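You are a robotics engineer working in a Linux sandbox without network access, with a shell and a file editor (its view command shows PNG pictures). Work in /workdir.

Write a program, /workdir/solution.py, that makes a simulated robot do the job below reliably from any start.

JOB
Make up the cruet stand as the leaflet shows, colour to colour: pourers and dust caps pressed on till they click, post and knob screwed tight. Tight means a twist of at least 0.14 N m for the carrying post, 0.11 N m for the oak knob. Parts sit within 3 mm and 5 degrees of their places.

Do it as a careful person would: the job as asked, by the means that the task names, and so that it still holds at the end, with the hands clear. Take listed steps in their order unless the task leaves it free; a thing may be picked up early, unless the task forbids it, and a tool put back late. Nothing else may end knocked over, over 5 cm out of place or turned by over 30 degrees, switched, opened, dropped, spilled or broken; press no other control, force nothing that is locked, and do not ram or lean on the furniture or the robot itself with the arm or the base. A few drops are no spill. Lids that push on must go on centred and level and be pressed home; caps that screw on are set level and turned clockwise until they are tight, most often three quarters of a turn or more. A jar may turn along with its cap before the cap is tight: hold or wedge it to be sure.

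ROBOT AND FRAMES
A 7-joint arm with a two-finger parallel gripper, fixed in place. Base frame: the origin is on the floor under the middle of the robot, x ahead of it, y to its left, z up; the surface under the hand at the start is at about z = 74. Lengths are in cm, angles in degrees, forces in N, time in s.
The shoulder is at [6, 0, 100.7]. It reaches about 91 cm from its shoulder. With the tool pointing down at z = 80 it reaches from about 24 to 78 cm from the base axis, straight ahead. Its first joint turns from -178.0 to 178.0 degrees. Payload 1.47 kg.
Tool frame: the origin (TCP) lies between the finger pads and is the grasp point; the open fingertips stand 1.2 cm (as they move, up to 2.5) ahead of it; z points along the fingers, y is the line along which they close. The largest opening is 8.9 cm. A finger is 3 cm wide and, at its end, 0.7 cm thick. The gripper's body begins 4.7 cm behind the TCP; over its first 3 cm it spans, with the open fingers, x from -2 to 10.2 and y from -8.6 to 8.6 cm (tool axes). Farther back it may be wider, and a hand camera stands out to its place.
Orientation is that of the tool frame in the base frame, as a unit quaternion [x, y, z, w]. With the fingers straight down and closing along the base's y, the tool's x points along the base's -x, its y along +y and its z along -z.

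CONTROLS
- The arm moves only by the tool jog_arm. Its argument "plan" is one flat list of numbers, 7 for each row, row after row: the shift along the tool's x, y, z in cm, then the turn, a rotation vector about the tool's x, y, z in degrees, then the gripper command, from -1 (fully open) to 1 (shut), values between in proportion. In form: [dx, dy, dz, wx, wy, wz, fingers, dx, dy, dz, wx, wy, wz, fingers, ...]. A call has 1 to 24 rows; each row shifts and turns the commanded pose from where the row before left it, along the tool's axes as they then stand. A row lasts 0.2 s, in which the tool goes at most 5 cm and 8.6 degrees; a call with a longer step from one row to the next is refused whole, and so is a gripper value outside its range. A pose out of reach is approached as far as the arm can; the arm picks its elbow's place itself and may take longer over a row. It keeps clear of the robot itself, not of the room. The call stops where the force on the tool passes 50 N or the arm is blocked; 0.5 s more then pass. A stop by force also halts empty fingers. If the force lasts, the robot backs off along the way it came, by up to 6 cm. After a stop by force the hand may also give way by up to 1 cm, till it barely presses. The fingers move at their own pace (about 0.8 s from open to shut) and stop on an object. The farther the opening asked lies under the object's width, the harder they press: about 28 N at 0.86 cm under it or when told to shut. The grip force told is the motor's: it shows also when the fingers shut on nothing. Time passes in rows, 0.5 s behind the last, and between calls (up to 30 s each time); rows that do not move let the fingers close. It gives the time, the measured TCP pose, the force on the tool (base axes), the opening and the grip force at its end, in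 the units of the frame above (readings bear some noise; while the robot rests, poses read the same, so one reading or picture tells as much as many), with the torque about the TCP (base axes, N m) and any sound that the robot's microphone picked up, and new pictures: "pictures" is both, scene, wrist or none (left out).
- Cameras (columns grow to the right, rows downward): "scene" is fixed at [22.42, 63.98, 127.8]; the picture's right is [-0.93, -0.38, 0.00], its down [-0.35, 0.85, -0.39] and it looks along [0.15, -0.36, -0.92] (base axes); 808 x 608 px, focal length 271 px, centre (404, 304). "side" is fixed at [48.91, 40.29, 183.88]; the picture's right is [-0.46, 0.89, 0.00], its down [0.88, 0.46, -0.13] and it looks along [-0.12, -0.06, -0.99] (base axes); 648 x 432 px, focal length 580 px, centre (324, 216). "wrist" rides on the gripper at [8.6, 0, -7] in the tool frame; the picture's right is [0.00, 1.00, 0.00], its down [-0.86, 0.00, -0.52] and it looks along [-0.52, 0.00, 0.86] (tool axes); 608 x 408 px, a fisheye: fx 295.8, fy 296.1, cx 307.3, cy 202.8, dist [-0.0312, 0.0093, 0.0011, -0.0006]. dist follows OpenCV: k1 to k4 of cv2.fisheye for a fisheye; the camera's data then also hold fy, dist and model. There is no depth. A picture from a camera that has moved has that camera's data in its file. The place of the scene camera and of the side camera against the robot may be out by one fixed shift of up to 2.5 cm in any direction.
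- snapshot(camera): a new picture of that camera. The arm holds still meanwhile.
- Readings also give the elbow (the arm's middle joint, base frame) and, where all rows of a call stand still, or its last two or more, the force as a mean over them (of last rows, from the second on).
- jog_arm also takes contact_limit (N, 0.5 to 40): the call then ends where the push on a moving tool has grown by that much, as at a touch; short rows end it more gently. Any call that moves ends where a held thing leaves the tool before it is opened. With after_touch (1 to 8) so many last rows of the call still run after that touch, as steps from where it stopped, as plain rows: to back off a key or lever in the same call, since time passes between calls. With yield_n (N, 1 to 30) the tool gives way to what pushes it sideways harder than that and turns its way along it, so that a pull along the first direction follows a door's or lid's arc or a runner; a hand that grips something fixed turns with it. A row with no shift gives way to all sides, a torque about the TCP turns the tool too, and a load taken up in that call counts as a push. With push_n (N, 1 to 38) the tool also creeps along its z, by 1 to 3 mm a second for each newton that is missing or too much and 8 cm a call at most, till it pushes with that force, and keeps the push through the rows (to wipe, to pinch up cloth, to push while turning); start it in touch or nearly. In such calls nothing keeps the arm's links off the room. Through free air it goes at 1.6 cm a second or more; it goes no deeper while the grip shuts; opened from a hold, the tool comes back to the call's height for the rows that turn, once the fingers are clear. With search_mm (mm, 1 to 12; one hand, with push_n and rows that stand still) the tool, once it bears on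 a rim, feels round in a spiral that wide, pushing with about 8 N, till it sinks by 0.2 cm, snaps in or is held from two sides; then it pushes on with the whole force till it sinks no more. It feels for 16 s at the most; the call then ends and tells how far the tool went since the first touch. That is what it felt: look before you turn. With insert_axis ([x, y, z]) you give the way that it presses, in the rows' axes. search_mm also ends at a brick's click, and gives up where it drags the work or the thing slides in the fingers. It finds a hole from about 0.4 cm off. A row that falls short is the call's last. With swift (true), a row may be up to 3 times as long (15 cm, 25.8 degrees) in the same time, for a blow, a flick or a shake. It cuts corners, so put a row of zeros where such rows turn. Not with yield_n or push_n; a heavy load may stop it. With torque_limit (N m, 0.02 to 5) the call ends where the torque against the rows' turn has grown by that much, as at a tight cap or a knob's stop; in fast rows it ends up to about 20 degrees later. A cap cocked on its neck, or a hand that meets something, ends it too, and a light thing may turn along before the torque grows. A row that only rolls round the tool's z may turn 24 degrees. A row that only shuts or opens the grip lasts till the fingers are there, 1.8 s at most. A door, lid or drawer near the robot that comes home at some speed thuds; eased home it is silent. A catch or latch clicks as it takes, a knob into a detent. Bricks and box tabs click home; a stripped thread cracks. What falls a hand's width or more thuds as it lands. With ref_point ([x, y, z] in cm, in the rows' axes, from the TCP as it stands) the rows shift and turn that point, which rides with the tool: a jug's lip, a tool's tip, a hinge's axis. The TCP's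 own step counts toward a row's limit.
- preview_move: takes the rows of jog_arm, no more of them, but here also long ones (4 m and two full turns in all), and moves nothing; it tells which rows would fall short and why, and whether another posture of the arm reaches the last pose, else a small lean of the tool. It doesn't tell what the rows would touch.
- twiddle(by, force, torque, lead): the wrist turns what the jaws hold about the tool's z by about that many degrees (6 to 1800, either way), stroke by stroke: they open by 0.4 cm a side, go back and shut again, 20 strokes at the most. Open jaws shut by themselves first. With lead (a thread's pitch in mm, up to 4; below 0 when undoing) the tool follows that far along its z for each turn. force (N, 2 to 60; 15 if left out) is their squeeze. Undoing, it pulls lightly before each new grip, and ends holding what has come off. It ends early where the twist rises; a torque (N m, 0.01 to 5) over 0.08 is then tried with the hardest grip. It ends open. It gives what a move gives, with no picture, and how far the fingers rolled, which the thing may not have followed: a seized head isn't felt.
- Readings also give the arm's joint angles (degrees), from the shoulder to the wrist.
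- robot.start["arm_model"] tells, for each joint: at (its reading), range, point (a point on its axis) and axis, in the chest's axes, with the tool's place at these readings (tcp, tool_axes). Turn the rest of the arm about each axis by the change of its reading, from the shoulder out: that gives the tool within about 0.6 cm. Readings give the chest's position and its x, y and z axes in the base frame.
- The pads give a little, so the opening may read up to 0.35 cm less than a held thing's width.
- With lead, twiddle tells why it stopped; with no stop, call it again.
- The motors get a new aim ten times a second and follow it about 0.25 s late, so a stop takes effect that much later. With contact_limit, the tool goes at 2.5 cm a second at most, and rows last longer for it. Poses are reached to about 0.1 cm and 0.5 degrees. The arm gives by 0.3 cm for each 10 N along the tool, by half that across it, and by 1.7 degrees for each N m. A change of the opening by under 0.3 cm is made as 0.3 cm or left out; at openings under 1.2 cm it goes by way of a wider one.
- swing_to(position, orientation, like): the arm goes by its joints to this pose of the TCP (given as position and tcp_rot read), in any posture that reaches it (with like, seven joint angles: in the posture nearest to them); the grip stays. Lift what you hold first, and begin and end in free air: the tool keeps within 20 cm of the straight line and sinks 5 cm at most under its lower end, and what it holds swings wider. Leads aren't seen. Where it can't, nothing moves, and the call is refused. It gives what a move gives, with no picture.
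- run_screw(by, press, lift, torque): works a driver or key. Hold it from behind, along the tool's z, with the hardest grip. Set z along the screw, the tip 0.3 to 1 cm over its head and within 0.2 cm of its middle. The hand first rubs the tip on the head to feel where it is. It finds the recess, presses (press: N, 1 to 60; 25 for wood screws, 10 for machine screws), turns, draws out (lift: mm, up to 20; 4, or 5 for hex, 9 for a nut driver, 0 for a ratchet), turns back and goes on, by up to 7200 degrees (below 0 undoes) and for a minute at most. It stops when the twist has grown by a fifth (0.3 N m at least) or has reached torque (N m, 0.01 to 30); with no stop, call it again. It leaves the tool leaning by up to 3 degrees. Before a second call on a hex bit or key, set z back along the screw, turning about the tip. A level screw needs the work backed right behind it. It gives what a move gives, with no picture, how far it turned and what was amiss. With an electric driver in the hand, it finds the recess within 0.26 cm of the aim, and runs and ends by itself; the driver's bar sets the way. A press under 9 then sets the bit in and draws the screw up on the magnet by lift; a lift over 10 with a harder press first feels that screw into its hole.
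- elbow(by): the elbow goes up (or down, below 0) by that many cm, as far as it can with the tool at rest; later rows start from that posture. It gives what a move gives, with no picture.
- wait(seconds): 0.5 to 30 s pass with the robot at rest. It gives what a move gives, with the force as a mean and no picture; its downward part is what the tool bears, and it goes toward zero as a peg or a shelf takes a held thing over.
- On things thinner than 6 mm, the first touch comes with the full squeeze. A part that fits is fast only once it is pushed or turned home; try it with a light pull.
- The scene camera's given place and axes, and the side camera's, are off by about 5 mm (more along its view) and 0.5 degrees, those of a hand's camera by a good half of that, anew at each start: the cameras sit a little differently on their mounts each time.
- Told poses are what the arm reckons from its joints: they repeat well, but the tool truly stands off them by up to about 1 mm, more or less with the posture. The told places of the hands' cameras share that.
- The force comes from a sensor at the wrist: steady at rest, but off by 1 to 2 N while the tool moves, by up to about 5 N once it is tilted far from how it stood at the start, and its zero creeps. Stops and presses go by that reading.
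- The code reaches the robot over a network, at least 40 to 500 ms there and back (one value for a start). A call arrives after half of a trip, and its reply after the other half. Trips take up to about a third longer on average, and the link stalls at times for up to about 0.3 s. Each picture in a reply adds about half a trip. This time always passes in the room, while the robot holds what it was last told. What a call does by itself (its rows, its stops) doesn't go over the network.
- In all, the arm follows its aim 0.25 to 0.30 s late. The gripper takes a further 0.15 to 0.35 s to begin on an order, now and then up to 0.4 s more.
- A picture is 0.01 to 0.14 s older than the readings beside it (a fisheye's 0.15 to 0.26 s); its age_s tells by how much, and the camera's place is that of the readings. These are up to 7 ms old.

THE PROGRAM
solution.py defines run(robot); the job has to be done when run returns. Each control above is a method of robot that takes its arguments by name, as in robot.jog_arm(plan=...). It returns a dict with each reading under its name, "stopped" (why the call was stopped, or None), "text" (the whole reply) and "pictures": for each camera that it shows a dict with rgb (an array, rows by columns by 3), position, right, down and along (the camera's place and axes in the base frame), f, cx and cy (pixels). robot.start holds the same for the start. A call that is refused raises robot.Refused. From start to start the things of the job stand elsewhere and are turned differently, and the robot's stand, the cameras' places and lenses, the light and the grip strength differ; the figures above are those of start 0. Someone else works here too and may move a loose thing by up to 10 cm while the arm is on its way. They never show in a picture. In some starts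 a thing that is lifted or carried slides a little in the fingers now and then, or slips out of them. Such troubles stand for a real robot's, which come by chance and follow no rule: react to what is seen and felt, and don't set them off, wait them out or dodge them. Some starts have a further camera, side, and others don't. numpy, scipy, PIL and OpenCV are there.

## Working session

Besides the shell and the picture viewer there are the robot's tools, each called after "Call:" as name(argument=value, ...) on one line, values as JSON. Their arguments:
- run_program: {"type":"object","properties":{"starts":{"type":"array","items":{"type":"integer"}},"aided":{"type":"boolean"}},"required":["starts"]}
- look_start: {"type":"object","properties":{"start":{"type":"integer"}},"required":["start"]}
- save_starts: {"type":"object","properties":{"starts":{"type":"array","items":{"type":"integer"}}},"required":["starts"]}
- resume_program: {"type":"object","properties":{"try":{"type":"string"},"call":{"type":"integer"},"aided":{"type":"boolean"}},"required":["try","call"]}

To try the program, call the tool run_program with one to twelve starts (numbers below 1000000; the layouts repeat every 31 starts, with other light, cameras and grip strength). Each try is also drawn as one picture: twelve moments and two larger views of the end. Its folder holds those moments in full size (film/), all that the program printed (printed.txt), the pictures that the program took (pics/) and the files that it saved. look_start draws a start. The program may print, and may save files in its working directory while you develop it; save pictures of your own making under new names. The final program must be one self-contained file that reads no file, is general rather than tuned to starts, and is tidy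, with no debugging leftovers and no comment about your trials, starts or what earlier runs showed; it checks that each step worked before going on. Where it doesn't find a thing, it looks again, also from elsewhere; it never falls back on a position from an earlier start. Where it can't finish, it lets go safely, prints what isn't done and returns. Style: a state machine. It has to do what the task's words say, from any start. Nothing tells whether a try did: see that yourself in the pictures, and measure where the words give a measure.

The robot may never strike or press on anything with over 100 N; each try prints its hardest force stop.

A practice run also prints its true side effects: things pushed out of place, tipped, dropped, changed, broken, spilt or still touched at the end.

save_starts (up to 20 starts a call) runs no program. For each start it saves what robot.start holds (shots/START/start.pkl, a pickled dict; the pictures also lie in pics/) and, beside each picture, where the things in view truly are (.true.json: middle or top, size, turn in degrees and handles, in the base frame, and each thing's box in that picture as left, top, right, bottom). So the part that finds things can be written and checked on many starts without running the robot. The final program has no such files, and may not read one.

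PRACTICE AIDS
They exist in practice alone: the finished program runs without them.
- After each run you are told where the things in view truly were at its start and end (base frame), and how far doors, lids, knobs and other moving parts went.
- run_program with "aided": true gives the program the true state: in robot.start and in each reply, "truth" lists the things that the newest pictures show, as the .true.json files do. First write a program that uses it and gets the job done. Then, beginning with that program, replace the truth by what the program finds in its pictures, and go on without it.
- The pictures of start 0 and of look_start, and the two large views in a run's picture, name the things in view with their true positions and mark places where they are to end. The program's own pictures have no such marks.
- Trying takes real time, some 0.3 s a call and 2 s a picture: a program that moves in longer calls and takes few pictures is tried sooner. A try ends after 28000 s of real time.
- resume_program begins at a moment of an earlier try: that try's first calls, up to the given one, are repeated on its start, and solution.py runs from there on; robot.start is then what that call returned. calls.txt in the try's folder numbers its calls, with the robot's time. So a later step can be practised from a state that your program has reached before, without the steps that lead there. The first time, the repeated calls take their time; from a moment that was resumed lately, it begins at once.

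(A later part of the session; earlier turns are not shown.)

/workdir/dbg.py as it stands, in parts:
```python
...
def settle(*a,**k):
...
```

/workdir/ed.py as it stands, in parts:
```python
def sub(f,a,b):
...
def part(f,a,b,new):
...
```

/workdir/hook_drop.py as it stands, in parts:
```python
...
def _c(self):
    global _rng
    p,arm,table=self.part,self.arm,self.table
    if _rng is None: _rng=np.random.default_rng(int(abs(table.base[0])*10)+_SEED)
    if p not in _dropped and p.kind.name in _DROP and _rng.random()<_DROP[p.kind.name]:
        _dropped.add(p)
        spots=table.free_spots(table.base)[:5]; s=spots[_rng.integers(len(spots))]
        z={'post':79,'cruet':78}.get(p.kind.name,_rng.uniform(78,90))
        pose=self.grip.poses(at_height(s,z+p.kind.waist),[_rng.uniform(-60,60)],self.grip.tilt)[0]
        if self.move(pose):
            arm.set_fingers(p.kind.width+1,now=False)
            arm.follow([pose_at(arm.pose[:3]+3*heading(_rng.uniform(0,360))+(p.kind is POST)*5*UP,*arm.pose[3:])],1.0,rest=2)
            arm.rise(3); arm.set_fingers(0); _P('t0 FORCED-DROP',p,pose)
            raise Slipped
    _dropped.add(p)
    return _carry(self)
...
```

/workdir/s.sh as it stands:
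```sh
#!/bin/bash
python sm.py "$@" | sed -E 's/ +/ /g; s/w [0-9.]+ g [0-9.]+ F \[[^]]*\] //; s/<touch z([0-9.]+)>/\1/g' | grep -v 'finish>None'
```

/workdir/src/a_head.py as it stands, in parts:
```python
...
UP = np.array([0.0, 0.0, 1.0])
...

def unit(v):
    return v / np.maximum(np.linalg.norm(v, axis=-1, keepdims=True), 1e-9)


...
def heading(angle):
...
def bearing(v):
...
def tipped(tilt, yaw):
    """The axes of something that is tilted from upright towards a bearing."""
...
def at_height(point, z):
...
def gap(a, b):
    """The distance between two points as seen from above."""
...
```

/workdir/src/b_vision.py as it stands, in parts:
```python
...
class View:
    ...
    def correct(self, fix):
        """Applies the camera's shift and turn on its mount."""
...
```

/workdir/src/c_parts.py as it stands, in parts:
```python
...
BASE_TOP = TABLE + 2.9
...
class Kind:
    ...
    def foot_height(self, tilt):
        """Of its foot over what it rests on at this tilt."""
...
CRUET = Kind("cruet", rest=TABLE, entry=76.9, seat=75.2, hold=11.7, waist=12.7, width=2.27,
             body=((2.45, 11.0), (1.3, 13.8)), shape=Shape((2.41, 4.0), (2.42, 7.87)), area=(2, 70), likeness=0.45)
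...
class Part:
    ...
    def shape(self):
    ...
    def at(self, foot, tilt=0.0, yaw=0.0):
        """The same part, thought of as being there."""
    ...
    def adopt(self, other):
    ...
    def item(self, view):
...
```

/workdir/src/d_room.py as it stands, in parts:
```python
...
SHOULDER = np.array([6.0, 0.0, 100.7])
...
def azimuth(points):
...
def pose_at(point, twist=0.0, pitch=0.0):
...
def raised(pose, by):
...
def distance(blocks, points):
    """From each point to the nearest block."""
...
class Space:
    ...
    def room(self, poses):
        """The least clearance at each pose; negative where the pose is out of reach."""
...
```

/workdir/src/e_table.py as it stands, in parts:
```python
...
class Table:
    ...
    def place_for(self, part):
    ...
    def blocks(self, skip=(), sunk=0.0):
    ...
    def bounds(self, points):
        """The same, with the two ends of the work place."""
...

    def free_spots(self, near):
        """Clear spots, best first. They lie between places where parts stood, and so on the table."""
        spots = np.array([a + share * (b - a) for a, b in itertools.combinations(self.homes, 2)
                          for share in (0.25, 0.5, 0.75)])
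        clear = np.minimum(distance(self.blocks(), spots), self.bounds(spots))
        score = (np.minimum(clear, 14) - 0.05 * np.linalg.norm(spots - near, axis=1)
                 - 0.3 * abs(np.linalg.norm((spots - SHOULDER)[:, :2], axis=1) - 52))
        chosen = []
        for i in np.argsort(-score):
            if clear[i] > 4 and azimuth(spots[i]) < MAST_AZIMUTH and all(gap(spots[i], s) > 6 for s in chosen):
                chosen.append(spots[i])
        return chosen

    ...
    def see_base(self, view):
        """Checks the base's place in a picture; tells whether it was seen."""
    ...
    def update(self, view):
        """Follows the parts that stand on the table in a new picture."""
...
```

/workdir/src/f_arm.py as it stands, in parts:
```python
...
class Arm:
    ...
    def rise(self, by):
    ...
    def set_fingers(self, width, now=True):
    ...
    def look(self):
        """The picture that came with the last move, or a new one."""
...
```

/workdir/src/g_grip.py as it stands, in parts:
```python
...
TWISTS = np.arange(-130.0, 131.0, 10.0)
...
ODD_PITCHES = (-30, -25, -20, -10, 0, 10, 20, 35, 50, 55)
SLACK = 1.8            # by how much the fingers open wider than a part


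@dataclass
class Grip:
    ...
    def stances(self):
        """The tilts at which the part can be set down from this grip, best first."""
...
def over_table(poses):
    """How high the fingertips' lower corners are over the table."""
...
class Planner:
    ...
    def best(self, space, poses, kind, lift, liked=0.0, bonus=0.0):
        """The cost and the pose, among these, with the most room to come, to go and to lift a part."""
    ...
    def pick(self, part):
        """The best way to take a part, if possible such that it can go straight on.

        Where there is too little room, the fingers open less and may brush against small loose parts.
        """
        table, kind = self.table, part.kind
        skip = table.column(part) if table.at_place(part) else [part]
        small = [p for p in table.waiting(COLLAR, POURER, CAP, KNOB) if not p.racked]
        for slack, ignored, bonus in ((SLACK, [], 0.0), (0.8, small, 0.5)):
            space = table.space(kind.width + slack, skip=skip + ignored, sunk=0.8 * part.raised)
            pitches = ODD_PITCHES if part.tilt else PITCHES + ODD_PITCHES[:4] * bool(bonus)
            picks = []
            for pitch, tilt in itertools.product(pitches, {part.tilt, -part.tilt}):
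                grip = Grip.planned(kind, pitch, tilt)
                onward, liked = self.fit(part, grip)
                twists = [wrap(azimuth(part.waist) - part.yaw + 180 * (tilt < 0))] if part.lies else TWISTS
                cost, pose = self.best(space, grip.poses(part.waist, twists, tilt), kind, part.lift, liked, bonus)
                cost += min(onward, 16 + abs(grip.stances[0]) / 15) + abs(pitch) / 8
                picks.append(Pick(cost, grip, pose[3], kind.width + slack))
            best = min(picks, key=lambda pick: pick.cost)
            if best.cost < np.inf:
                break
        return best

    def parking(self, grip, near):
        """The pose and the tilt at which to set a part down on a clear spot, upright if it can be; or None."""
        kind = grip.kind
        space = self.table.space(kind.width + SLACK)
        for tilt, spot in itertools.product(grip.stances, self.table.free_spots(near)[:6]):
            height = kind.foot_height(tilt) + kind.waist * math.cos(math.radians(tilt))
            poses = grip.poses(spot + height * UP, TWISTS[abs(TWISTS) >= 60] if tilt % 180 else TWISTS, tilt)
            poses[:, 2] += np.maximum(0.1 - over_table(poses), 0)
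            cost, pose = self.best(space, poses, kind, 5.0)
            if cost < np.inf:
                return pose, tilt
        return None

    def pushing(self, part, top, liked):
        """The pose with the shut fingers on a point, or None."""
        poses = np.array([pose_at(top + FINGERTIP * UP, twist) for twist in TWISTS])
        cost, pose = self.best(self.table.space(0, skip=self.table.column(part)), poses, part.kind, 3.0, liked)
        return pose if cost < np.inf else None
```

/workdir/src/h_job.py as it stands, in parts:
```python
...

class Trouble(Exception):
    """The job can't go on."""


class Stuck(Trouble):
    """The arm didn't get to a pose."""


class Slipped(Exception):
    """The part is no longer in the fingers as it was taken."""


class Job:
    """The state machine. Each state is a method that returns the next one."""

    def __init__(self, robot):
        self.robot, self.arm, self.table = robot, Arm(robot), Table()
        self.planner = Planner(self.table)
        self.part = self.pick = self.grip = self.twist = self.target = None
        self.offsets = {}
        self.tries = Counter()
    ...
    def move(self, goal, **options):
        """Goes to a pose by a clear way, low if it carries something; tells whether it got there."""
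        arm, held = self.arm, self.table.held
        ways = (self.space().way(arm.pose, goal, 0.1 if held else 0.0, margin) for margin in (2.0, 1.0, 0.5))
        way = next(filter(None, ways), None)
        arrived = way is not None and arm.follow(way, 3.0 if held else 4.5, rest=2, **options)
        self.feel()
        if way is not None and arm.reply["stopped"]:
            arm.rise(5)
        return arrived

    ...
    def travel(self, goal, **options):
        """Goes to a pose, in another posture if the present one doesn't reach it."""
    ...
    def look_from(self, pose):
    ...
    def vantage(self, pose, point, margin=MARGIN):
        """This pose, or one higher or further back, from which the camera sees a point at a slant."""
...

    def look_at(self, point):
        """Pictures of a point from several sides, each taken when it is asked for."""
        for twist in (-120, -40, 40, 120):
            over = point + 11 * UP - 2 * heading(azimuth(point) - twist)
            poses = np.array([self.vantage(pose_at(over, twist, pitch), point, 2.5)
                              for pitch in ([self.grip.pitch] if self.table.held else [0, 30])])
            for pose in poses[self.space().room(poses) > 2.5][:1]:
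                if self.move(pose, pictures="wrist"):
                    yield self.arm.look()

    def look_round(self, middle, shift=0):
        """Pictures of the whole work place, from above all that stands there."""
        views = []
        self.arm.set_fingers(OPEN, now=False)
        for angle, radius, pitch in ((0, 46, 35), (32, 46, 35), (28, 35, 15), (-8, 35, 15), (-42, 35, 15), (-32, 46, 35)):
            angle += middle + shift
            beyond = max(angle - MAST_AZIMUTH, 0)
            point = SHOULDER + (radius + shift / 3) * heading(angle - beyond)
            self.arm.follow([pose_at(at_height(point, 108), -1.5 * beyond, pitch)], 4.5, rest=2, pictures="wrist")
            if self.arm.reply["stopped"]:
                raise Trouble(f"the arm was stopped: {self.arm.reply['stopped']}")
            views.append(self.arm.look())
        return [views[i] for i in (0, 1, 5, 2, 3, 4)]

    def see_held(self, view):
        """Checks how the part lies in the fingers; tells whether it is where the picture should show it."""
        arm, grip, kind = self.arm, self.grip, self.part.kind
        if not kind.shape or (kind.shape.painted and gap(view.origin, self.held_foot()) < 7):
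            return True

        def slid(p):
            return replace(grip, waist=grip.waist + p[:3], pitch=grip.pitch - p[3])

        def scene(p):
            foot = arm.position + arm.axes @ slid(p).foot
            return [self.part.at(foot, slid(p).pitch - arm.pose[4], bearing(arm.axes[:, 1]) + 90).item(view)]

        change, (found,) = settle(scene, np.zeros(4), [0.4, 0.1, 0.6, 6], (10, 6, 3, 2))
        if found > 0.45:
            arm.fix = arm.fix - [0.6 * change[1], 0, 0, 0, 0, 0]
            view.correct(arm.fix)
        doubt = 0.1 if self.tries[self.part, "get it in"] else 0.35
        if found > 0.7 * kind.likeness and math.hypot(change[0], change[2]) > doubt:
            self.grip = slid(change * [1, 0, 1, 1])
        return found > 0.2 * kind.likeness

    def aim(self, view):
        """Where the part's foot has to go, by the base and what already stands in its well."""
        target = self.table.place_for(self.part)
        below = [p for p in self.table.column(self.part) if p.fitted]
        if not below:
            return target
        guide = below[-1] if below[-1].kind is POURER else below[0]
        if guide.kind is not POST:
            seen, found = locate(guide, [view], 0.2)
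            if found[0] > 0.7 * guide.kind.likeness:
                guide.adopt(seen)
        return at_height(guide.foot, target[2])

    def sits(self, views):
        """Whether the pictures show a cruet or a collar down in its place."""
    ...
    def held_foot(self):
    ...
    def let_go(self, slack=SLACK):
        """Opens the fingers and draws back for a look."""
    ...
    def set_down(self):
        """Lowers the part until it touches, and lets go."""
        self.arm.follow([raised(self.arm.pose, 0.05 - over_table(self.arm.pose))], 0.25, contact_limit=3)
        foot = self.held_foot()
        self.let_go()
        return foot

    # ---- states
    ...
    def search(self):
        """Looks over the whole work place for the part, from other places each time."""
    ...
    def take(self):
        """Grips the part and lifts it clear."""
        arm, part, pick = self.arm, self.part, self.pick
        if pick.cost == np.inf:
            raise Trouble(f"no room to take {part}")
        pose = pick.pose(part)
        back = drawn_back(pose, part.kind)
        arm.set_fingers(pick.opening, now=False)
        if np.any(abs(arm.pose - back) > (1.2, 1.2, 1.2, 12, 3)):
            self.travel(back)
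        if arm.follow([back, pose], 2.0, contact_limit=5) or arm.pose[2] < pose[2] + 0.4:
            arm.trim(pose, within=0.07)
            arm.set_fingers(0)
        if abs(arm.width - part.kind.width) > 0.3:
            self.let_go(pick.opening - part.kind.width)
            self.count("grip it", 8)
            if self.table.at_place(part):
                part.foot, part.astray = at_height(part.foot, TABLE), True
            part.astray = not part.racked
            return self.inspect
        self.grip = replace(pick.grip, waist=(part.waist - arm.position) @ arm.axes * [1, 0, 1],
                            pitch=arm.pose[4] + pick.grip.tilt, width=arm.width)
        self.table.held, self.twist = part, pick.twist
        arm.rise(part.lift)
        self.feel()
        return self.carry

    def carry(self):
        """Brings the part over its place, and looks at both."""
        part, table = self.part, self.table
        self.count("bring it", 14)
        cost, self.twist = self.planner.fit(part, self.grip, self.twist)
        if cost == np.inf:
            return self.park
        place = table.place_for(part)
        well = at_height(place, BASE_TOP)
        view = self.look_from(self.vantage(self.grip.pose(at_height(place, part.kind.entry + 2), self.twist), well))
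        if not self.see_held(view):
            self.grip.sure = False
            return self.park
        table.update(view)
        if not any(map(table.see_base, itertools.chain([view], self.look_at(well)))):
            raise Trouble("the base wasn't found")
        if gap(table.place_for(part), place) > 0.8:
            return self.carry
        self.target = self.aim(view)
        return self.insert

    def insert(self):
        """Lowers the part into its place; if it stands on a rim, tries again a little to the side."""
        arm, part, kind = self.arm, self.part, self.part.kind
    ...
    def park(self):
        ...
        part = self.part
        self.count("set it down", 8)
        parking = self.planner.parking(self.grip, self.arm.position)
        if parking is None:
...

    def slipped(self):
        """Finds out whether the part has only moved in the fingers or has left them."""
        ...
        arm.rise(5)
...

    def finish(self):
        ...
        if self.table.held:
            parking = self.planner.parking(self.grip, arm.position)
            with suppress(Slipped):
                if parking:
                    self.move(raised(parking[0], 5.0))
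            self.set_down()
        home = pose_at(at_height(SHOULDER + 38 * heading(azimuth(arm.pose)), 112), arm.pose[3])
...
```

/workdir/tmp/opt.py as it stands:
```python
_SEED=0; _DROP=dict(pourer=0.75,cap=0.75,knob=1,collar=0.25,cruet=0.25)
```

```bash
cd /workdir && ./s.sh 023 | cut -c1-260
```

```text
== 023_start22 grip 26.7 Stopping: pourer (blue): too many goes to find it; Not done: pourer (blue); Not done: pourer (red); Not done: pourer (yellow); Not done: pourer (green); Not done: cap (blue); Not done: cap (red); Not 
t208.0 take cruet (yellow) EXC !! Slipped() [-20.09 45.43 90.22 0.03 0. ] [0.3, -0.1, 1.0] 0.0 <!! stopped in row 2: the held thing left the tool; the commanded pose is now the measured one [-20.09, 45.43, 90.22] [0.3, -0.1, 1.0]>
t210.3 slipped>inspect cruet (yellow) q3 78 n6 cpu0 foot [-20.08 45.39 74. ] err [-0.02 0.01 0. ] tilt 0 <!! stopped in row 2: the held thing left the tool; the commanded pose is now the measured one [-20.1, 45.41, 92.09] [0.0, -0.1, 0.2]>
t227.4 inspect>take cruet (yellow) q3 60 n4 cpu1 foot [-20.07 45.38 74. ] err [-0.03 0.02 0. ] tilt 0
t274.1 take>carry cruet (green) q3 6 n3 cpu0 foot [ 5.23 33.94 75.99] err [-0.03 0.06 -1.99] tilt 0 !!
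t275.3 carry cruet (green) EXC !! Slipped() [ 1.13 36.61 91.46 -10.4 -0.09] [0.3, 0.2, -0.1] 0.0 <!! stopped in row 3: the held thing left the tool; the commanded pose is now the measured one [1.13, 36.61, 91.46] [0.3, 0.2, -0.1]>
t278.4 slipped>inspect cruet (green) q3 10 n3 cpu0 foot [ 1.12 36.62 74. ] err [ 4.18 -2.52 0. ] tilt 0 !!
t295.5 inspect>choose cruet (green) q3 33 n4 cpu1 foot [ 5.34 33.97 74. ] err [-0.04 0.13 0. ] tilt 0
t361.6 insert>check cruet (blue) q3 89 n8 cpu0 foot [12.24 46.16 75.22] err [ 0.05 0.15 -0.02] tilt 0 90.54 89.41
t490.5 carry collar (yellow) EXC !! Slipped() [46.68 55.14 83.76 20.21 4.29] [-0.5, 0.7, 0.3] 0.0 <!! stopped in row 4: the held thing left the tool; the commanded pose is now the measured one [46.68, 55.14, 83.76] [-0.5, 0.7, 0.3]>
t493.6 slipped>inspect collar (yellow) q3 4 n3 cpu0 foot [46.85 55.25 74. ] err [ 4.35 0.25 -0.05] tilt 0 !!
t510.7 inspect>choose collar (yellow) q3 -12 n4 cpu1 foot [51.25 55.5 74. ] err [-0.05 0. -0.05] tilt 0
t0 FORCED-DROP pourer (yellow) [ 24.77 33.78 92.5 -30.21 0.22]
t563.5 slipped>inspect pourer (yellow) q3 10 n6 cpu0 foot [24.15 30.86 74. ] err [ 9.35 0.44 -2.3 ] tilt 90 !! <thud !! F0.3 z92.46>
t579.3 inspect>choose pourer (yellow) q3 34 n4 cpu1 foot [29.99 31.78 75.3 ] T90 Y-9 err [-0.05 0.07 0. ] tilt 90
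t0 FORCED-DROP pourer (green) [ 29.37 40.35 92.79 -31.94 0.08]
t605.0 slipped>inspect pourer (green) q3 58 n6 cpu0 foot [31.96 38.91 74. ] err [-6.16 -6.41 -2.3 ] tilt 90 !! <thud !! F0.4 z92.74>
t625.9 inspect>choose pourer (green) q3 9 n6 cpu1 foot [27.49 35.56 75.3 ] T90 Y-119 err [0.04 0.1 0. ] tilt 90
t0 FORCED-DROP pourer (red) [50.19 41.71 93.52 2.2 0.3 ]
t650.7 slipped>inspect pourer (red) q3 17 n6 cpu0 foot [49.43 44.57 74. ] err [ 2.87 3.83 -2.3 ] tilt 90 !! <thud !! F0.2 z93.4>
t668.3 inspect>choose pourer (red) q3 -6 n4 cpu1 foot [51.04 44.98 75.3 ] T90 Y68 err [-0.1 0.09 0. ] tilt 90
t0 FORCED-DROP pourer (blue) [-0.36 31.32 88.12 15.39 -0.02]
t695.3 slipped>inspect pourer (blue) q3 36 n6 cpu0 foot [-3.33 31.7 74. ] <thud !! F0.7 z90.98>
t716.7 inspect>search pourer (blue) q3 133 n6 cpu1 
t738.0 search>choose pourer (blue) q3 -8 n8 cpu1 
t738.0 choose>search pourer (blue) q3 -8 n0 cpu0 
t757.5 search>choose pourer (blue) q3 5 n8 cpu1 
t757.5 choose>search pourer (blue) q3 5 n0 cpu0 
t775.5 search>choose pourer (blue) q3 -10 n8 cpu1 
t775.5 choose>search pourer (blue) q3 -10 n0 cpu0 
t794.8 search>choose pourer (blue) q3 5 n8 cpu1 
t794.8 choose>search pourer (blue) q3 5 n0 cpu0 
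t813.4 search>inspect pourer (blue) q3 -6 n8 cpu1 foot [10.98 43.58 77.35] T90 Y113 
t833.1 inspect>search pourer (blue) q3 3 n5 cpu1 
t853.2 search>choose pourer (blue) q3 -8 n8 cpu1 
t853.2 choose>search pourer (blue) q3 -8 n0 cpu0 
t871.4 search>choose pourer (blue) q3 -11 n8 cpu1 
t871.4 choose>search pourer (blue) q3 -11 n0 cpu0 
t871.4 search pourer (blue) EXC !! Trouble('pourer (blue): too many goes to find it') [ 36.19 29.19 107.99 0.09 34.77] [0.1, 0.2, -0.3] 8.89
== 023_start26 grip 27.8 Stopping: the base wasn't found; Not done: pourer (yellow); Not done: cap (blue); Not done: cap (red); Not done: cap (yellow); Not done: cap (green); Not done: knob
t0 FORCED-DROP cruet (yellow) [18.12 59.58 92.23 56.3 0.19]
t222.7 slipped>inspect cruet (yellow) q3 52 n6 cpu0 foot [19.69 62.27 74. ] err [-1.19 -2.07 0. ] tilt 0 !!
t244.4 inspect>choose cruet (yellow) q3 -6 n6 cpu1 foot [18.6 60.25 74. ] err [-0.1 -0.05 0. ] tilt 0
t0 FORCED-DROP cruet (red) [20.2 44.93 92.24 21.33 -0.23]
t327.0 slipped>inspect cruet (red) q3 106 n7 cpu0 foot [17.91 42.86 74. ] err [1.89 1.64 0. ] tilt 0 !!
t347.9 inspect>choose cruet (red) q3 44 n6 cpu1 foot [19.91 44.58 74. ] err [-0.11 -0.08 0. ] tilt 0
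t0 FORCED-DROP pourer (yellow) [20.01 40.46 93.16 2.86 -0.08]
t564.0 slipped>inspect pourer (yellow) q3 7 n6 cpu0 foot [20.97 43.37 74. ] err [-8.07 -3.57 -2.3 ] tilt 90 !! <thud !! F-0.6 z93.13>
t580.6 inspect>choose pourer (yellow) q3 2 n4 cpu2 foot [16.48 40.42 75.3 ] T90 Y-171 err [-0.02 -0.08 0. ] tilt 90
t0 FORCED-DROP pourer (red) [ 20.45 44.93 92.43 -49.53 0.11]
t605.1 slipped>inspect pourer (red) q3 25 n6 cpu0 foot [17.51 44.02 74. ] err [ 7.29 6.78 -2.3 ] tilt 90 !! <thud !! F-0.9 z92.45>
t620.5 inspect>choose pourer (red) q3 25 n4 cpu1 foot [22.64 48.01 75.3 ] T90 Y52 err [-0.03 -0.07 0. ] tilt 90
t0 FORCED-DROP pourer (blue) [ 47.86 44.86 94.07 -26.8 0.27]
t646.3 slipped>inspect pourer (blue) q3 30 n6 cpu0 foot [46.71 42.18 74. ] <thud !! F-0.7 z94.06>
t663.1 inspect>choose pourer (blue) q3 3 n4 cpu1 foot [49.4 43.25 75.3 ] T90 Y7 
t770.6 carry>park pourer (blue) q3 -14 n0 cpu0 foot [49.46 43.37 77.34] 
t781.4 park>inspect pourer (blue) q3 14 n4 cpu0 foot [27.79 46.35 75.3 ] T90 Y127 76.57
t796.4 inspect>take pourer (blue) q3 -5 n4 cpu2 foot [27.44 45.97 75.3 ] T90 Y127 
t856.3 insert>press pourer (blue) q3 37 n16 cpu0 foot [10.7 50.75 88.25] 92.13 92.17 92.15 92.13 92.15 92.09
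t862.9 press>push pourer (blue) q3 37 n5 cpu0 foot [10.71 50.63 87.46] 
t884.1 push>check pourer (blue) q3 63 n13 cpu0 F [-0.1, -1.1, 15.2] z 96.83 96.97 <snap F15.2 z96.83>
t910.0 carry>park pourer (yellow) q3 -4 n0 cpu0 foot [16.33 40.44 77.3 ] err [ 0.03 0.02 -0. ] tilt 90
t918.2 park>inspect pourer (yellow) q3 -6 n4 cpu0 foot [25.62 47.84 75.3 ] T90 Y-170 err [-0.07 0.55 0. ] tilt 90 !!
t937.3 inspect>take pourer (yellow) q3 -8 n5 cpu2 foot [25.62 48.44 75.3 ] T90 Y-173 err [-0.04 -0.23 0. ] tilt 90
t951.4 carry>park pourer (yellow) q3 -2 n0 cpu0 foot [25.57 48.45 77.3 ] err [ 0.01 -0.03 0. ] tilt 90
t961.9 park>inspect pourer (yellow) q3 21 n4 cpu0 foot [25.06 50.11 75.3 ] T90 Y-53 err [-0.52 -0.43 0. ] tilt 90 !!
t976.9 inspect>take pourer (yellow) q3 1 n4 cpu1 foot [24.57 49.69 75.3 ] T90 Y-52 err [-0.07 -0.03 0. ] tilt 90
t1007.9 carry pourer (yellow) EXC !! Trouble("the base wasn't found") [ 14.86 42.25 87.95 -39.73 67.62] [0.2, -0.1, 0.0] 2.57 <see_held [ 0.35 -0.09 -0.12 2.16] [0.61]>
== 023_start3 grip 25.0 Stopping: pourer (green): too many goes to set it down; Not done: pourer (green); Not done: cap (blue); Not done: cap (red); Not done: cap (yellow); Not done: cap (green); Not done: knob
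t0 FORCED-DROP collar (red) [46.55 40.55 83.93 57.64 -0.1 ]
t378.3 slipped>inspect collar (red) q3 23 n7 cpu0 foot [49.57 41.34 74. ] err [-0.07 -3.14 -0.05] tilt 0 !!
t396.5 inspect>choose collar (red) q3 9 n5 cpu1 foot [49.41 38.2 74. ] err [ 0.09 -0. -0.05] tilt 0
t0 FORCED-DROP pourer (yellow) [32.04 37.31 91.34 52.79 0.29]
t474.8 slipped>inspect pourer (yellow) q3 38 n7 cpu0 foot [29.85 35.11 74. ] err [-2.95 -3.81 -2.3 ] tilt 90 !! <thud !! F0.5 z91.35>
t496.3 inspect>choose pourer (yellow) q3 13 n6 cpu1 foot [29.1 34.11 75.3 ] T90 Y-129 err [0.05 0. 0. ] tilt 90
t0 FORCED-DROP pourer (red) [57.39 28.03 93.44 10.19 0.06]
t560.3 slipped>inspect pourer (red) q3 -13 n6 cpu0 foot [58.58 30.73 74. ] err [ 4.62 -2.23 -2.3 ] tilt 90 !! <thud !! F0.7 z93.48>
t576.7 inspect>choose pourer (red) q3 -32 n4 cpu1 foot [59.58 28.77 75.3 ] T90 Y-5 err [0.03 0.03 0. ] tilt 90
t0 FORCED-DROP pourer (green) [38.59 40.87 87.55 40.31 0.11]
t608.0 slipped>inspect pourer (green) q3 4 n7 cpu0 foot [41.1 42.62 74. ] err [-1.8 6.18 -2.3 ] tilt 90 !! <thud !! F0.7 z87.4>
t626.4 inspect>choose pourer (green) q3 -16 n5 cpu1 foot [39.04 45.21 75.3 ] T90 Y86 err [ 0.03 -0. 0. ] tilt 90
t638.7 carry>park pourer (yellow) q3 -2 n0 cpu0 foot [29.1 34.09 77.31] err [ 0.11 0.08 -0.01] tilt 90
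t647.6 park>inspect pourer (yellow) q3 -1 n4 cpu0 foot [29.02 34.52 75.3 ] T90 Y-67 err [-0.03 0.1 0. ] tilt 90 76.66
t663.1 inspect>take pourer (yellow) q3 15 n4 cpu2 foot [29.03 34.6 75.3 ] T90 Y-69 err [0.08 0.06 0. ] tilt 90
t734.7 carry>park pourer (red) q3 0 n0 cpu0 foot [59.67 28.78 77.36] err [-0.06 -0.09 0.04] tilt 90
t744.9 park>inspect pourer (red) q3 34 n4 cpu0 foot [56.13 34.01 75.3 ] T90 Y96 err [0.25 0.01 0. ] tilt 90 76.84
t759.7 inspect>take pourer (red) q3 -2 n4 cpu1 foot [56.23 33.97 75.3 ] T90 Y94 err [0.01 0.03 0. ] tilt 90
t783.6 carry>insert pourer (red) q3 -58 n2 cpu0 foot [39.26 -2.27 90.45] err [-0.16 -0.11 0.35] tilt 0 !! aim [0.05 0.08] tw -50.0 P 72 <see_held [-0.28 -0.04 0.24 -1.9 ] [0.56]>
t783.6 insert pourer (red) EXC !! Stuck("the arm doesn't get to where it has to go") [ 37.95 -3.52 93.77 -49.64 70.15] [-0.3, -0.3, 0.5] 2.56
t783.6 carry>park pourer (red) q3 -58 n0 cpu0 foot [39.26 -2.27 90.45] err [-0.16 -0.11 0.35] tilt 0 !!
t797.2 park>inspect pourer (red) q3 38 n5 cpu0 foot [30.75 30.27 75.3 ] T90 Y115 err [-0.13 0.36 0. ] tilt 90 !! 77.06
t819.5 inspect>take pourer (red) q3 14 n6 cpu2 foot [30.43 30.54 75.3 ] T90 Y113 err [0.08 0.04 0. ] tilt 90
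t880.3 carry>park pourer (green) q3 29 n0 cpu0 foot [38.81 45.07 77.32] err [-0.05 0.06 -0.02] tilt 90
t888.6 park>inspect pourer (green) q3 24 n4 cpu0 foot [39.59 38.82 75.3 ] T90 Y111 err [0.01 0.02 0. ] tilt 90
t904.4 inspect>take pourer (green) q3 -8 n4 cpu2 foot [39.66 38.9 75.3 ] T90 Y114 err [0.13 0.02 0. ] tilt 90
t919.4 carry>park pourer (green) q3 16 n0 cpu0 foot [39.61 38.88 77.35] err [ 0. -0.05 -0.05] tilt 90
t926.5 park>inspect pourer (green) q3 17 n4 cpu0 foot [39.59 38.74 75.3 ] T90 Y111 err [-0.1 0.01 0. ] tilt 90 76.59
t941.3 inspect>take pourer (green) q3 -4 n4 cpu2 foot [39.54 38.71 75.3 ] T90 Y113 err [0.05 0.08 0. ] tilt 90
t956.4 carry>park pourer (green) q3 21 n0 cpu0 foot [39.57 38.7 77.36] err [ 0.04 -0.02 0.04] tilt 90
t963.3 park>inspect pourer (green) q3 23 n4 cpu0 foot [39.45 38.71 75.3 ] T90 Y112 err [-0.02 -0.06 0. ] tilt 90
t977.9 inspect>take pourer (green) q3 3 n4 cpu1 foot [39.4 38.62 75.3 ] T90 Y112 err [0.07 0.05 0. ] tilt 90
t992.2 carry>park pourer (green) q3 24 n0 cpu0 foot [39.43 38.63 77.32] err [ 0.04 0.04 -0.01] tilt 90
t999.5 park>inspect pourer (green) q3 26 n4 cpu0 foot [39.52 38.72 75.3 ] T90 Y111 err [-0. 0.03 0. ] tilt 90
t1014.1 inspect>take pourer (green) q3 6 n4 cpu1 foot [39.46 38.69 75.3 ] T90 Y111 err [0.05 0.06 0. ] tilt 90
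t1029.5 carry>park pourer (green) q3 28 n0 cpu0 foot [39.49 38.66 77.27] err [ 0.04 -0. 0.03] tilt 90
t1036.6 park>inspect pourer (green) q3 32 n4 cpu0 foot [39.48 38.7 75.3 ] T90 Y111 err [0.02 0.04 0. ] tilt 90 76.74
t1051.2 inspect>take pourer (green) q3 10 n4 cpu1 foot [39.37 38.68 75.3 ] T90 Y111 err [0.1 0.06 0. ] tilt 90
t1066.0 carry>park pourer (green) q3 32 n0 cpu0 foot [39.35 38.65 77.3 ] err [ 0.01 -0.02 -0. ] tilt 90
t1073.6 park>inspect pourer (green) q3 35 n4 cpu0 foot [39.56 38.77 75.3 ] T90 Y112 err [-0.04 -0.01 0. ] tilt 90 76.64
t1095.0 inspect>take pourer (green) q3 -18 n6 cpu1 foot [39.53 38.72 75.3 ] T90 Y113 err [0.08 0.06 0. ] tilt 90
t1110.2 carry>park pourer (green) q3 4 n0 cpu0 foot [39.57 38.79 77.33] err [ 0.03 -0. -0.04] tilt 90
t1117.2 park>inspect pourer (green) q3 5 n4 cpu0 foot [39.47 38.66 75.3 ] T90 Y111 err [ 0.04 -0.02 0. ] tilt 90
t1131.8 inspect>take pourer (green) q3 -13 n4 cpu1 foot [39.39 38.65 75.3 ] T90 Y111 err [0.12 0. 0. ] tilt 90
t1147.2 carry>park pourer (green) q3 8 n0 cpu0 foot [39.32 38.62 77.31] err [-0.01 -0.07 -0.01] tilt 90
t1154.4 park>inspect pourer (green) q3 10 n4 cpu0 foot [39.58 38.74 75.3 ] T90 Y111 err [-0.07 -0.09 0. ] tilt 90 76.69
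t1169.7 inspect>take pourer (green) q3 -9 n4 cpu1 foot [39.53 38.71 75.3 ] T90 Y113 err [ 0.08 -0.02 0. ] tilt 90
t1184.0 carry>park pourer (green) q3 14 n0 cpu0 foot [39.48 38.73 77.31] err [ 0.05 -0.03 -0.01] tilt 90
t1184.0 park pourer (green) EXC !! Trouble('pourer (green): too many goes to set it down') [ 38.57 40.82 78.65 -62. -0.38] [0.2, -0.7, 0.6] 2.56
== 023_start8 grip 26.6 Stopping: the base wasn't found; Not done: pourer (red); Not done: pourer (green); Not done: cap (blue); Not done: cap (red); Not done: cap (yellow); Not done: cap (green); Not done: knob
t0 FORCED-DROP cruet (green) [37.85 51.35 92.17 9.33 -0.15]
t266.2 slipped>inspect cruet (green) q3 74 n6 cpu0 foot [35.07 50.36 74. ] err [2.33 1.04 0. ] tilt 0 !!
t287.6 inspect>choose cruet (green) q3 6 n6 cpu1 foot [37.44 51.35 74. ] err [-0.04 0.05 0. ] tilt 0
t0 FORCED-DROP collar (blue) [ 42.97 46.1 86.2 -18.5 -0.27]
t466.9 slipped>inspect collar (blue) q3 12 n6 cpu0 foot [44. 48.93 74. ] err [-0.3 -1.53 -0.05] tilt 0 !! <thud !! F-0.5 z86.26>
t483.7 inspect>choose collar (blue) q3 -15 n4 cpu1 foot [43.73 47.35 74. ] err [-0.03 0.05 -0.05] tilt 0
t0 FORCED-DROP pourer (red) [ -7.12 53.69 83.26 -45.53 0.25]
t565.5 slipped>inspect pourer (red) q3 54 n7 cpu0 foot [-5.05 51.51 74. ] err [-10.45 1.99 -2.3 ] tilt 90 !!
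t588.0 inspect>choose pourer (red) q3 -7 n6 cpu1 foot [-11.91 53.19 75.3 ] T90 Y177 err [0.01 0.12 0. ] tilt 90
t0 FORCED-DROP pourer (green) [ 36.07 47.79 84.35 -10.41 -0.22]
t614.5 slipped>inspect pourer (green) q3 2 n6 cpu0 foot [36.7 50.76 74. ] err [-1.6 5.34 -2.3 ] tilt 90 !!
t631.2 inspect>choose pourer (green) q3 -20 n4 cpu1 foot [35.66 52.45 75.3 ] T90 Y99 err [0.02 0.1 0. ] tilt 90
t0 FORCED-DROP pourer (yellow) [47.49 46.33 87.17 32.96 3.85]
t697.5 slipped>inspect pourer (yellow) q3 -3 n6 cpu0 foot [45.5 48.52 74. ] err [-5.9 -6.22 -2.3 ] tilt 90 !! <thud !! F-0.2 z87.18>
t715.5 inspect>choose pourer (yellow) q3 -18 n4 cpu1 foot [42.57 44.15 75.3 ] T90 Y-146 err [0.02 0.15 0. ] tilt 90
t739.0 carry>insert pourer (yellow) q3 15 n2 cpu0 foot [16.17 53.47 90.9 ] err [0.48 0.12 0. ] tilt 1 !! aim [0.1 0.07] tw 60.0 P -39 <see_held [-0.34 0.04 0.29 -0.87] [0.4]>
t793.6 insert>press pourer (yellow) q3 15 n31 cpu0 foot [16.52 53.71 87.39] err [0.47 0.12 0.01] tilt 1 !! 92.11 92.12 92.13 92.14 92.12 92.13 92.13 90.5
t800.7 press>check pourer (yellow) q3 15 n5 cpu0 foot [16.51 53.7 87.26] err [ 0.47 0.14 -0.06] tilt 1 !! <snap F15.5 z90.37>
t823.7 carry>park pourer (green) q3 21 n0 cpu0 foot [35.69 52.53 77.3 ] err [0.04 0.03 0. ] tilt 90
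t833.3 park>inspect pourer (green) q3 23 n4 cpu0 foot [46.83 34.99 75.3 ] T90 Y103 err [ 0.07 -0. 0. ] tilt 90 76.61
t849.0 inspect>take pourer (green) q3 -0 n4 cpu1 foot [46.79 34.85 75.3 ] T90 Y100 err [-0.04 0.11 0. ] tilt 90
t885.8 carry pourer (green) EXC !! Trouble("the base wasn't found") [-1.1 48.8 93.98 60.12 69.98] [-0.5, -0.9, -1.2] 2.57 <!! short row 19 (row 19: the arm would meet the robot's body; short by 0.7 cm and 1.0 degrees> <see_held [-0.25 0.04 0.39 -2.37] [0.56]>
```

```bash
cd /workdir && python - <<'E'
import glob,re,numpy as np
np.set_printoptions(suppress=True,precision=2)
for d in sorted(glob.glob('runs/01[349]_*')+glob.glob('runs/02[023]_*')):
    prev=None
    for l in open(d+'/log.txt'):
        w=l.split(); m=re.search(r'err \[([^]]*)\] tilt (\d+)',l)
        if not m or w[1].split('>')[0] not in('take','carry','insert'): prev=None; continue
        e=np.array(m.group(1).split(),float)
        if w[1].startswith('take'):
            prev=e
            if abs(e[2])>0.2: print(d[5:],l.split(' q3')[0],'at take',e,m.group(2))
            continue
        if prev is not None and np.abs(e-prev).max()>0.24 and ' P -3' not in l:
            s=re.search(r'(loose|see_held) (\[[^]]*\] \[[^]]*\])',l)
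            print(d[5:],l.split(' q3')[0],prev,'->',e,'tilt',m.group(2),s and s.group(2))
        prev=e
E
```

```text
013_start0 t451.2 carry>insert pourer (yellow) [ 0.26 -0.21 -0.05] -> [0.22 0.26 0.01] tilt 0 [-0.01  0.    0.1  -1.52] [0.3]
013_start7 t63.6 carry>insert post [ 0.13 -0.19 -0.04] -> [ 0.2   0.09 -0.  ] tilt 1 None
013_start7 t403.0 carry>insert pourer (yellow) [ 0.09 -0.25  0.09] -> [0.21 0.13 0.02] tilt 0 [ 0.06  0.01 -0.1   0.09] [0.3]
014_start1 t300.4 insert>check collar (yellow) [-0.02  0.07  0.03] -> [ 0.02 -0.01 -0.61] tilt 14 None
014_start1 t655.6 carry>lost cap (yellow) [-0.03 -0.09  0.01] -> [ 14.82  -1.01 -22.55] tilt 90 None
014_start2 t315.6 carry>lost collar (green) [0.05 0.05 0.05] -> [ 9.36 -0.2  -4.56] tilt 0 None
014_start4 t437.7 insert>check collar (red) [0.01 0.2  0.05] -> [-0.    0.06 -0.47] tilt 13 None
014_start4 t480.9 carry>insert collar (blue) [ 0.17 -0.12 -0.01] -> [ 0.16  0.13 -0.02] tilt 0 [ 0.1  -0.09  0.02 -2.65] [0.67]
014_start4 t520.9 carry>insert pourer (yellow) [ 0.41 -0.23 -0.01] -> [ 0.23  0.46 -0.05] tilt 0 [ 0.19 -0.04  0.3   0.6 ] [0.18]
014_start4 t588.6 carry>insert pourer (green) [ 0.18 -0.14 -0.01] -> [0.24 0.1  0.03] tilt 1 [ 0.02 -0.02  0.05  1.66] [0.18]
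014_start5 t678.1 carry>insert cap (red) [ 0.11 -0.09 -0.01] -> [-0.03  0.16  0.01] tilt 0 [ 0.08 -0.05 -0.03  0.53] [0.64]
019_start11 t544.4 carry>insert pourer (green) [-0.05 -0.2  -0.01] -> [0.17 0.05 0.06] tilt 0 [ 0.09 -0.04  0.27 -1.18] [0.28]
019_start12 t344.9 carry>insert cruet (yellow) [-0.36 -1.49  0.02] -> [-0.11 -1.49 -0.05] tilt 1 [0. 0. 0. 0.] [0.]
019_start20 t505.9 carry>insert pourer (yellow) [ 0.15 -0.11  0.04] -> [ 0.06  0.16 -0.02] tilt 0 [ 0.07 -0.07  0.24 -1.47] [0.37]
020_start12 t528.3 carry>insert pourer (red) [ 0.01 -0.01  0.03] -> [ 0.    0.05 -0.26] tilt 0 [ 0.03 -0.02  0.33  0.22] [0.44]
020_start26 t644.6 carry>insert cap (yellow) [-0.03 -0.04 -0.03] -> [-0.06 -0.1   4.63] tilt 1 [0. 0. 0. 0.] [0.]
022_start12 t325.1 insert>check cruet (yellow) [-0.09  0.11 -0.04] -> [-0.    0.04 -0.69] tilt 0 None
022_start26 t399.9 carry>insert collar (green) [ 0.06 -0.13  0.04] -> [ 0.04 -0.05  0.34] tilt 0 [-0.26  0.04 -0.2  -1.04] [0.69]
023_start22 t274.1 take>carry cruet (green) at take [-0.03  0.06 -1.99] 0
023_start3 t783.6 carry>insert pourer (red) [-0.03  0.02 -0.04] -> [-0.16 -0.11  0.35] tilt 0 [-0.28 -0.04  0.24 -1.9 ] [0.56]
```

```bash
cd /workdir && python - <<'E'
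from ed import *
part('g_grip.py','    def parking(self','    def pushing','''    def parking(self, part, grip):
        """Where to set a part down so that it is best taken again: the hand's pose and the part as it will rest."""
        kind, options = part.kind, []
        space = self.table.space(kind.width + SLACK)
        for tilt, spot in itertools.product(grip.stances, self.table.free_spots()[:6]):
            waist = spot + (kind.foot_height(tilt) + kind.waist * math.cos(math.radians(tilt))) * UP
            poses = grip.poses(waist, TWISTS, tilt)
            poses[:, 2] += np.maximum(0.1 - over_table(poses), 0)
            for some in np.array_split(poses, 9 if tilt % 180 else 1):
                cost, pose = self.best(space, some, kind, 5.0)
                if cost < np.inf:
                    yaw = azimuth(pose) - pose[3] + 180 * (tilt < 0)
                    rest = part.at(waist - kind.waist * tipped(abs(tilt), yaw)[:, 2], abs(tilt), yaw)
                    options.append((self.pick(rest).cost, pose, rest))
            if any(cost < DETOUR for cost, _, _ in options):
                break
        if not options:
            raise Trouble(f"no room to set down {part}")
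        return min(options, key=lambda option: option[0])[1:]

''')
sub('g_grip.py','16 + abs(grip.stances[0]) / 15','DETOUR + abs(grip.stances[0]) / 15')
sub('g_grip.py','''than a part
''','''than a part
DETOUR = 16            # the cost of setting a part down to take it again
''')
part('e_table.py','    def free_spots','        chosen = []','''    def free_spots(self):
        """Clear spots, best first. They lie between places where parts stood, and so on the table."""
        spots = np.array([a + share * (b - a) for a, b in itertools.combinations(self.homes, 2)
                          for share in (0.25, 0.5, 0.75)])
        clear = np.minimum(distance(self.blocks(), spots), self.bounds(spots))
        inwards = spots @ heading(self.leaflet[1])
        score = (np.minimum(clear, 12) + np.minimum(inwards - inwards.min(), 12)
                 - 0.3 * abs(np.linalg.norm((spots - SHOULDER)[:, :2], axis=1) - 52))
''')
part('h_job.py','class Trouble','class Job','')
sub('a_head.py','''def unit(v)''','''class Trouble(Exception):
    """The job can't go on."""


class Stuck(Trouble):
    """The arm didn't get to a pose."""


class Slipped(Exception):
    """The part is no longer in the fingers as it was taken."""


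def unit(v)''')
part('h_job.py','    def look_at(self','    def look_round','''    def look_at(self, point, twists=(-120, -40, 40, 120)):
        """Pictures of a point from several sides, each taken when it is asked for. A held cruet stays upright."""
        pitches = [self.grip.pitch] if self.table.held and self.part.kind is CRUET else [0, 30]
        for twist in twists:
            over = point + 11 * UP - 2 * heading(azimuth(point) - twist)
            poses = np.array([self.vantage(pose_at(over, twist, pitch), point, 2.5) for pitch in pitches])
            for pose in poses[self.space().room(poses) > 2.5][:1]:
                if self.move(pose, pictures="wrist"):
                    yield self.arm.look()

''')
part('h_job.py','    def see_held(self','    def aim(self','''    def see_held(self, view):
        """Whether the part lies in the fingers as it was taken. Its middle also shows where the camera sits."""
        arm, kind = self.arm, self.part.kind
        if not kind.shape or (kind.shape.painted and gap(view.origin, self.held_foot()) < 7):
            return True
        tilt, yaw = self.grip.pitch - arm.pose[4], bearing(arm.axes[:, 1]) + 90

        def scene(p):
            waist = arm.position + arm.axes @ (self.grip.waist + p[:3])
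            return [self.part.at(waist - kind.waist * tipped(tilt + p[3], yaw)[:, 2], tilt + p[3], yaw).item(view)]

        change, (found,) = settle(scene, np.zeros(4), [0.4, 0.1, 0.6, 6], (10, 6, 3, 2))
        if found > 0.45:
            arm.fix = arm.fix - [0.6 * change[1], 0, 0, 0, 0, 0]
            view.correct(arm.fix)
        return found > 0.2 * kind.likeness

''')
part('h_job.py','        place = table.place_for(part)\n        well','        if gap(table.place_for(part), place)','''        place = table.place_for(part)
        well = at_height(place, BASE_TOP)
        views = self.look_at(well, (self.twist, -120, -40, 40, 120))
        if abs(self.grip.pitch) < 18:
            over = self.grip.pose(at_height(place, part.kind.entry + 2), self.twist)
            views = itertools.chain([self.look_from(over)], views)
        for view in views:
            if not self.see_held(view):
                self.grip.sure = False
                return self.park
            table.update(view)
            if table.see_base(view):
                break
        else:
            raise Trouble("the base wasn't found")
''')
part('h_job.py','        parking = self.planner.parking(self.grip, self.arm.position)','    def slipped','''        pose, rest = self.planner.parking(part, self.grip)
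        self.travel(raised(pose, 1.5 if self.grip.sure else 5.0))
        self.set_down()
        part.adopt(rest)
        part.astray = True
        return self.inspect

''')
sub('h_job.py','''        foot = self.held_foot()
        self.let_go()
        return foot
''','''        self.let_go()
''')
sub('h_job.py','''        arm.rise(5)
        return self.inspect''','''        arm.set_fingers(part.kind.width + SLACK)
        arm.rise(5)
        return self.inspect''')
sub('h_job.py','''            parking = self.planner.parking(self.grip, arm.position)
            with suppress(Slipped):
                if parking:
                    self.move(raised(parking[0], 5.0))
''','''            with suppress(Slipped, Trouble):
                self.move(raised(self.planner.parking(self.part, self.grip)[0], 5.0))
''')
sub('h_job.py','''        self.table.held, self.twist = part, pick.twist
''','''        self.table.held, self.twist = part, pick.twist
''')
E
sed -i 's/table.free_spots(table.base)\[:5\]/table.free_spots()[:4]/' hook_drop.py
echo "_SEED=1; _DROP=dict(pourer=0.5,cap=0.85,knob=1)" > tmp/opt.py
./build.sh "dbg.py tmp/opt.py hook_drop.py"
```

```text
1684 solution.py
```

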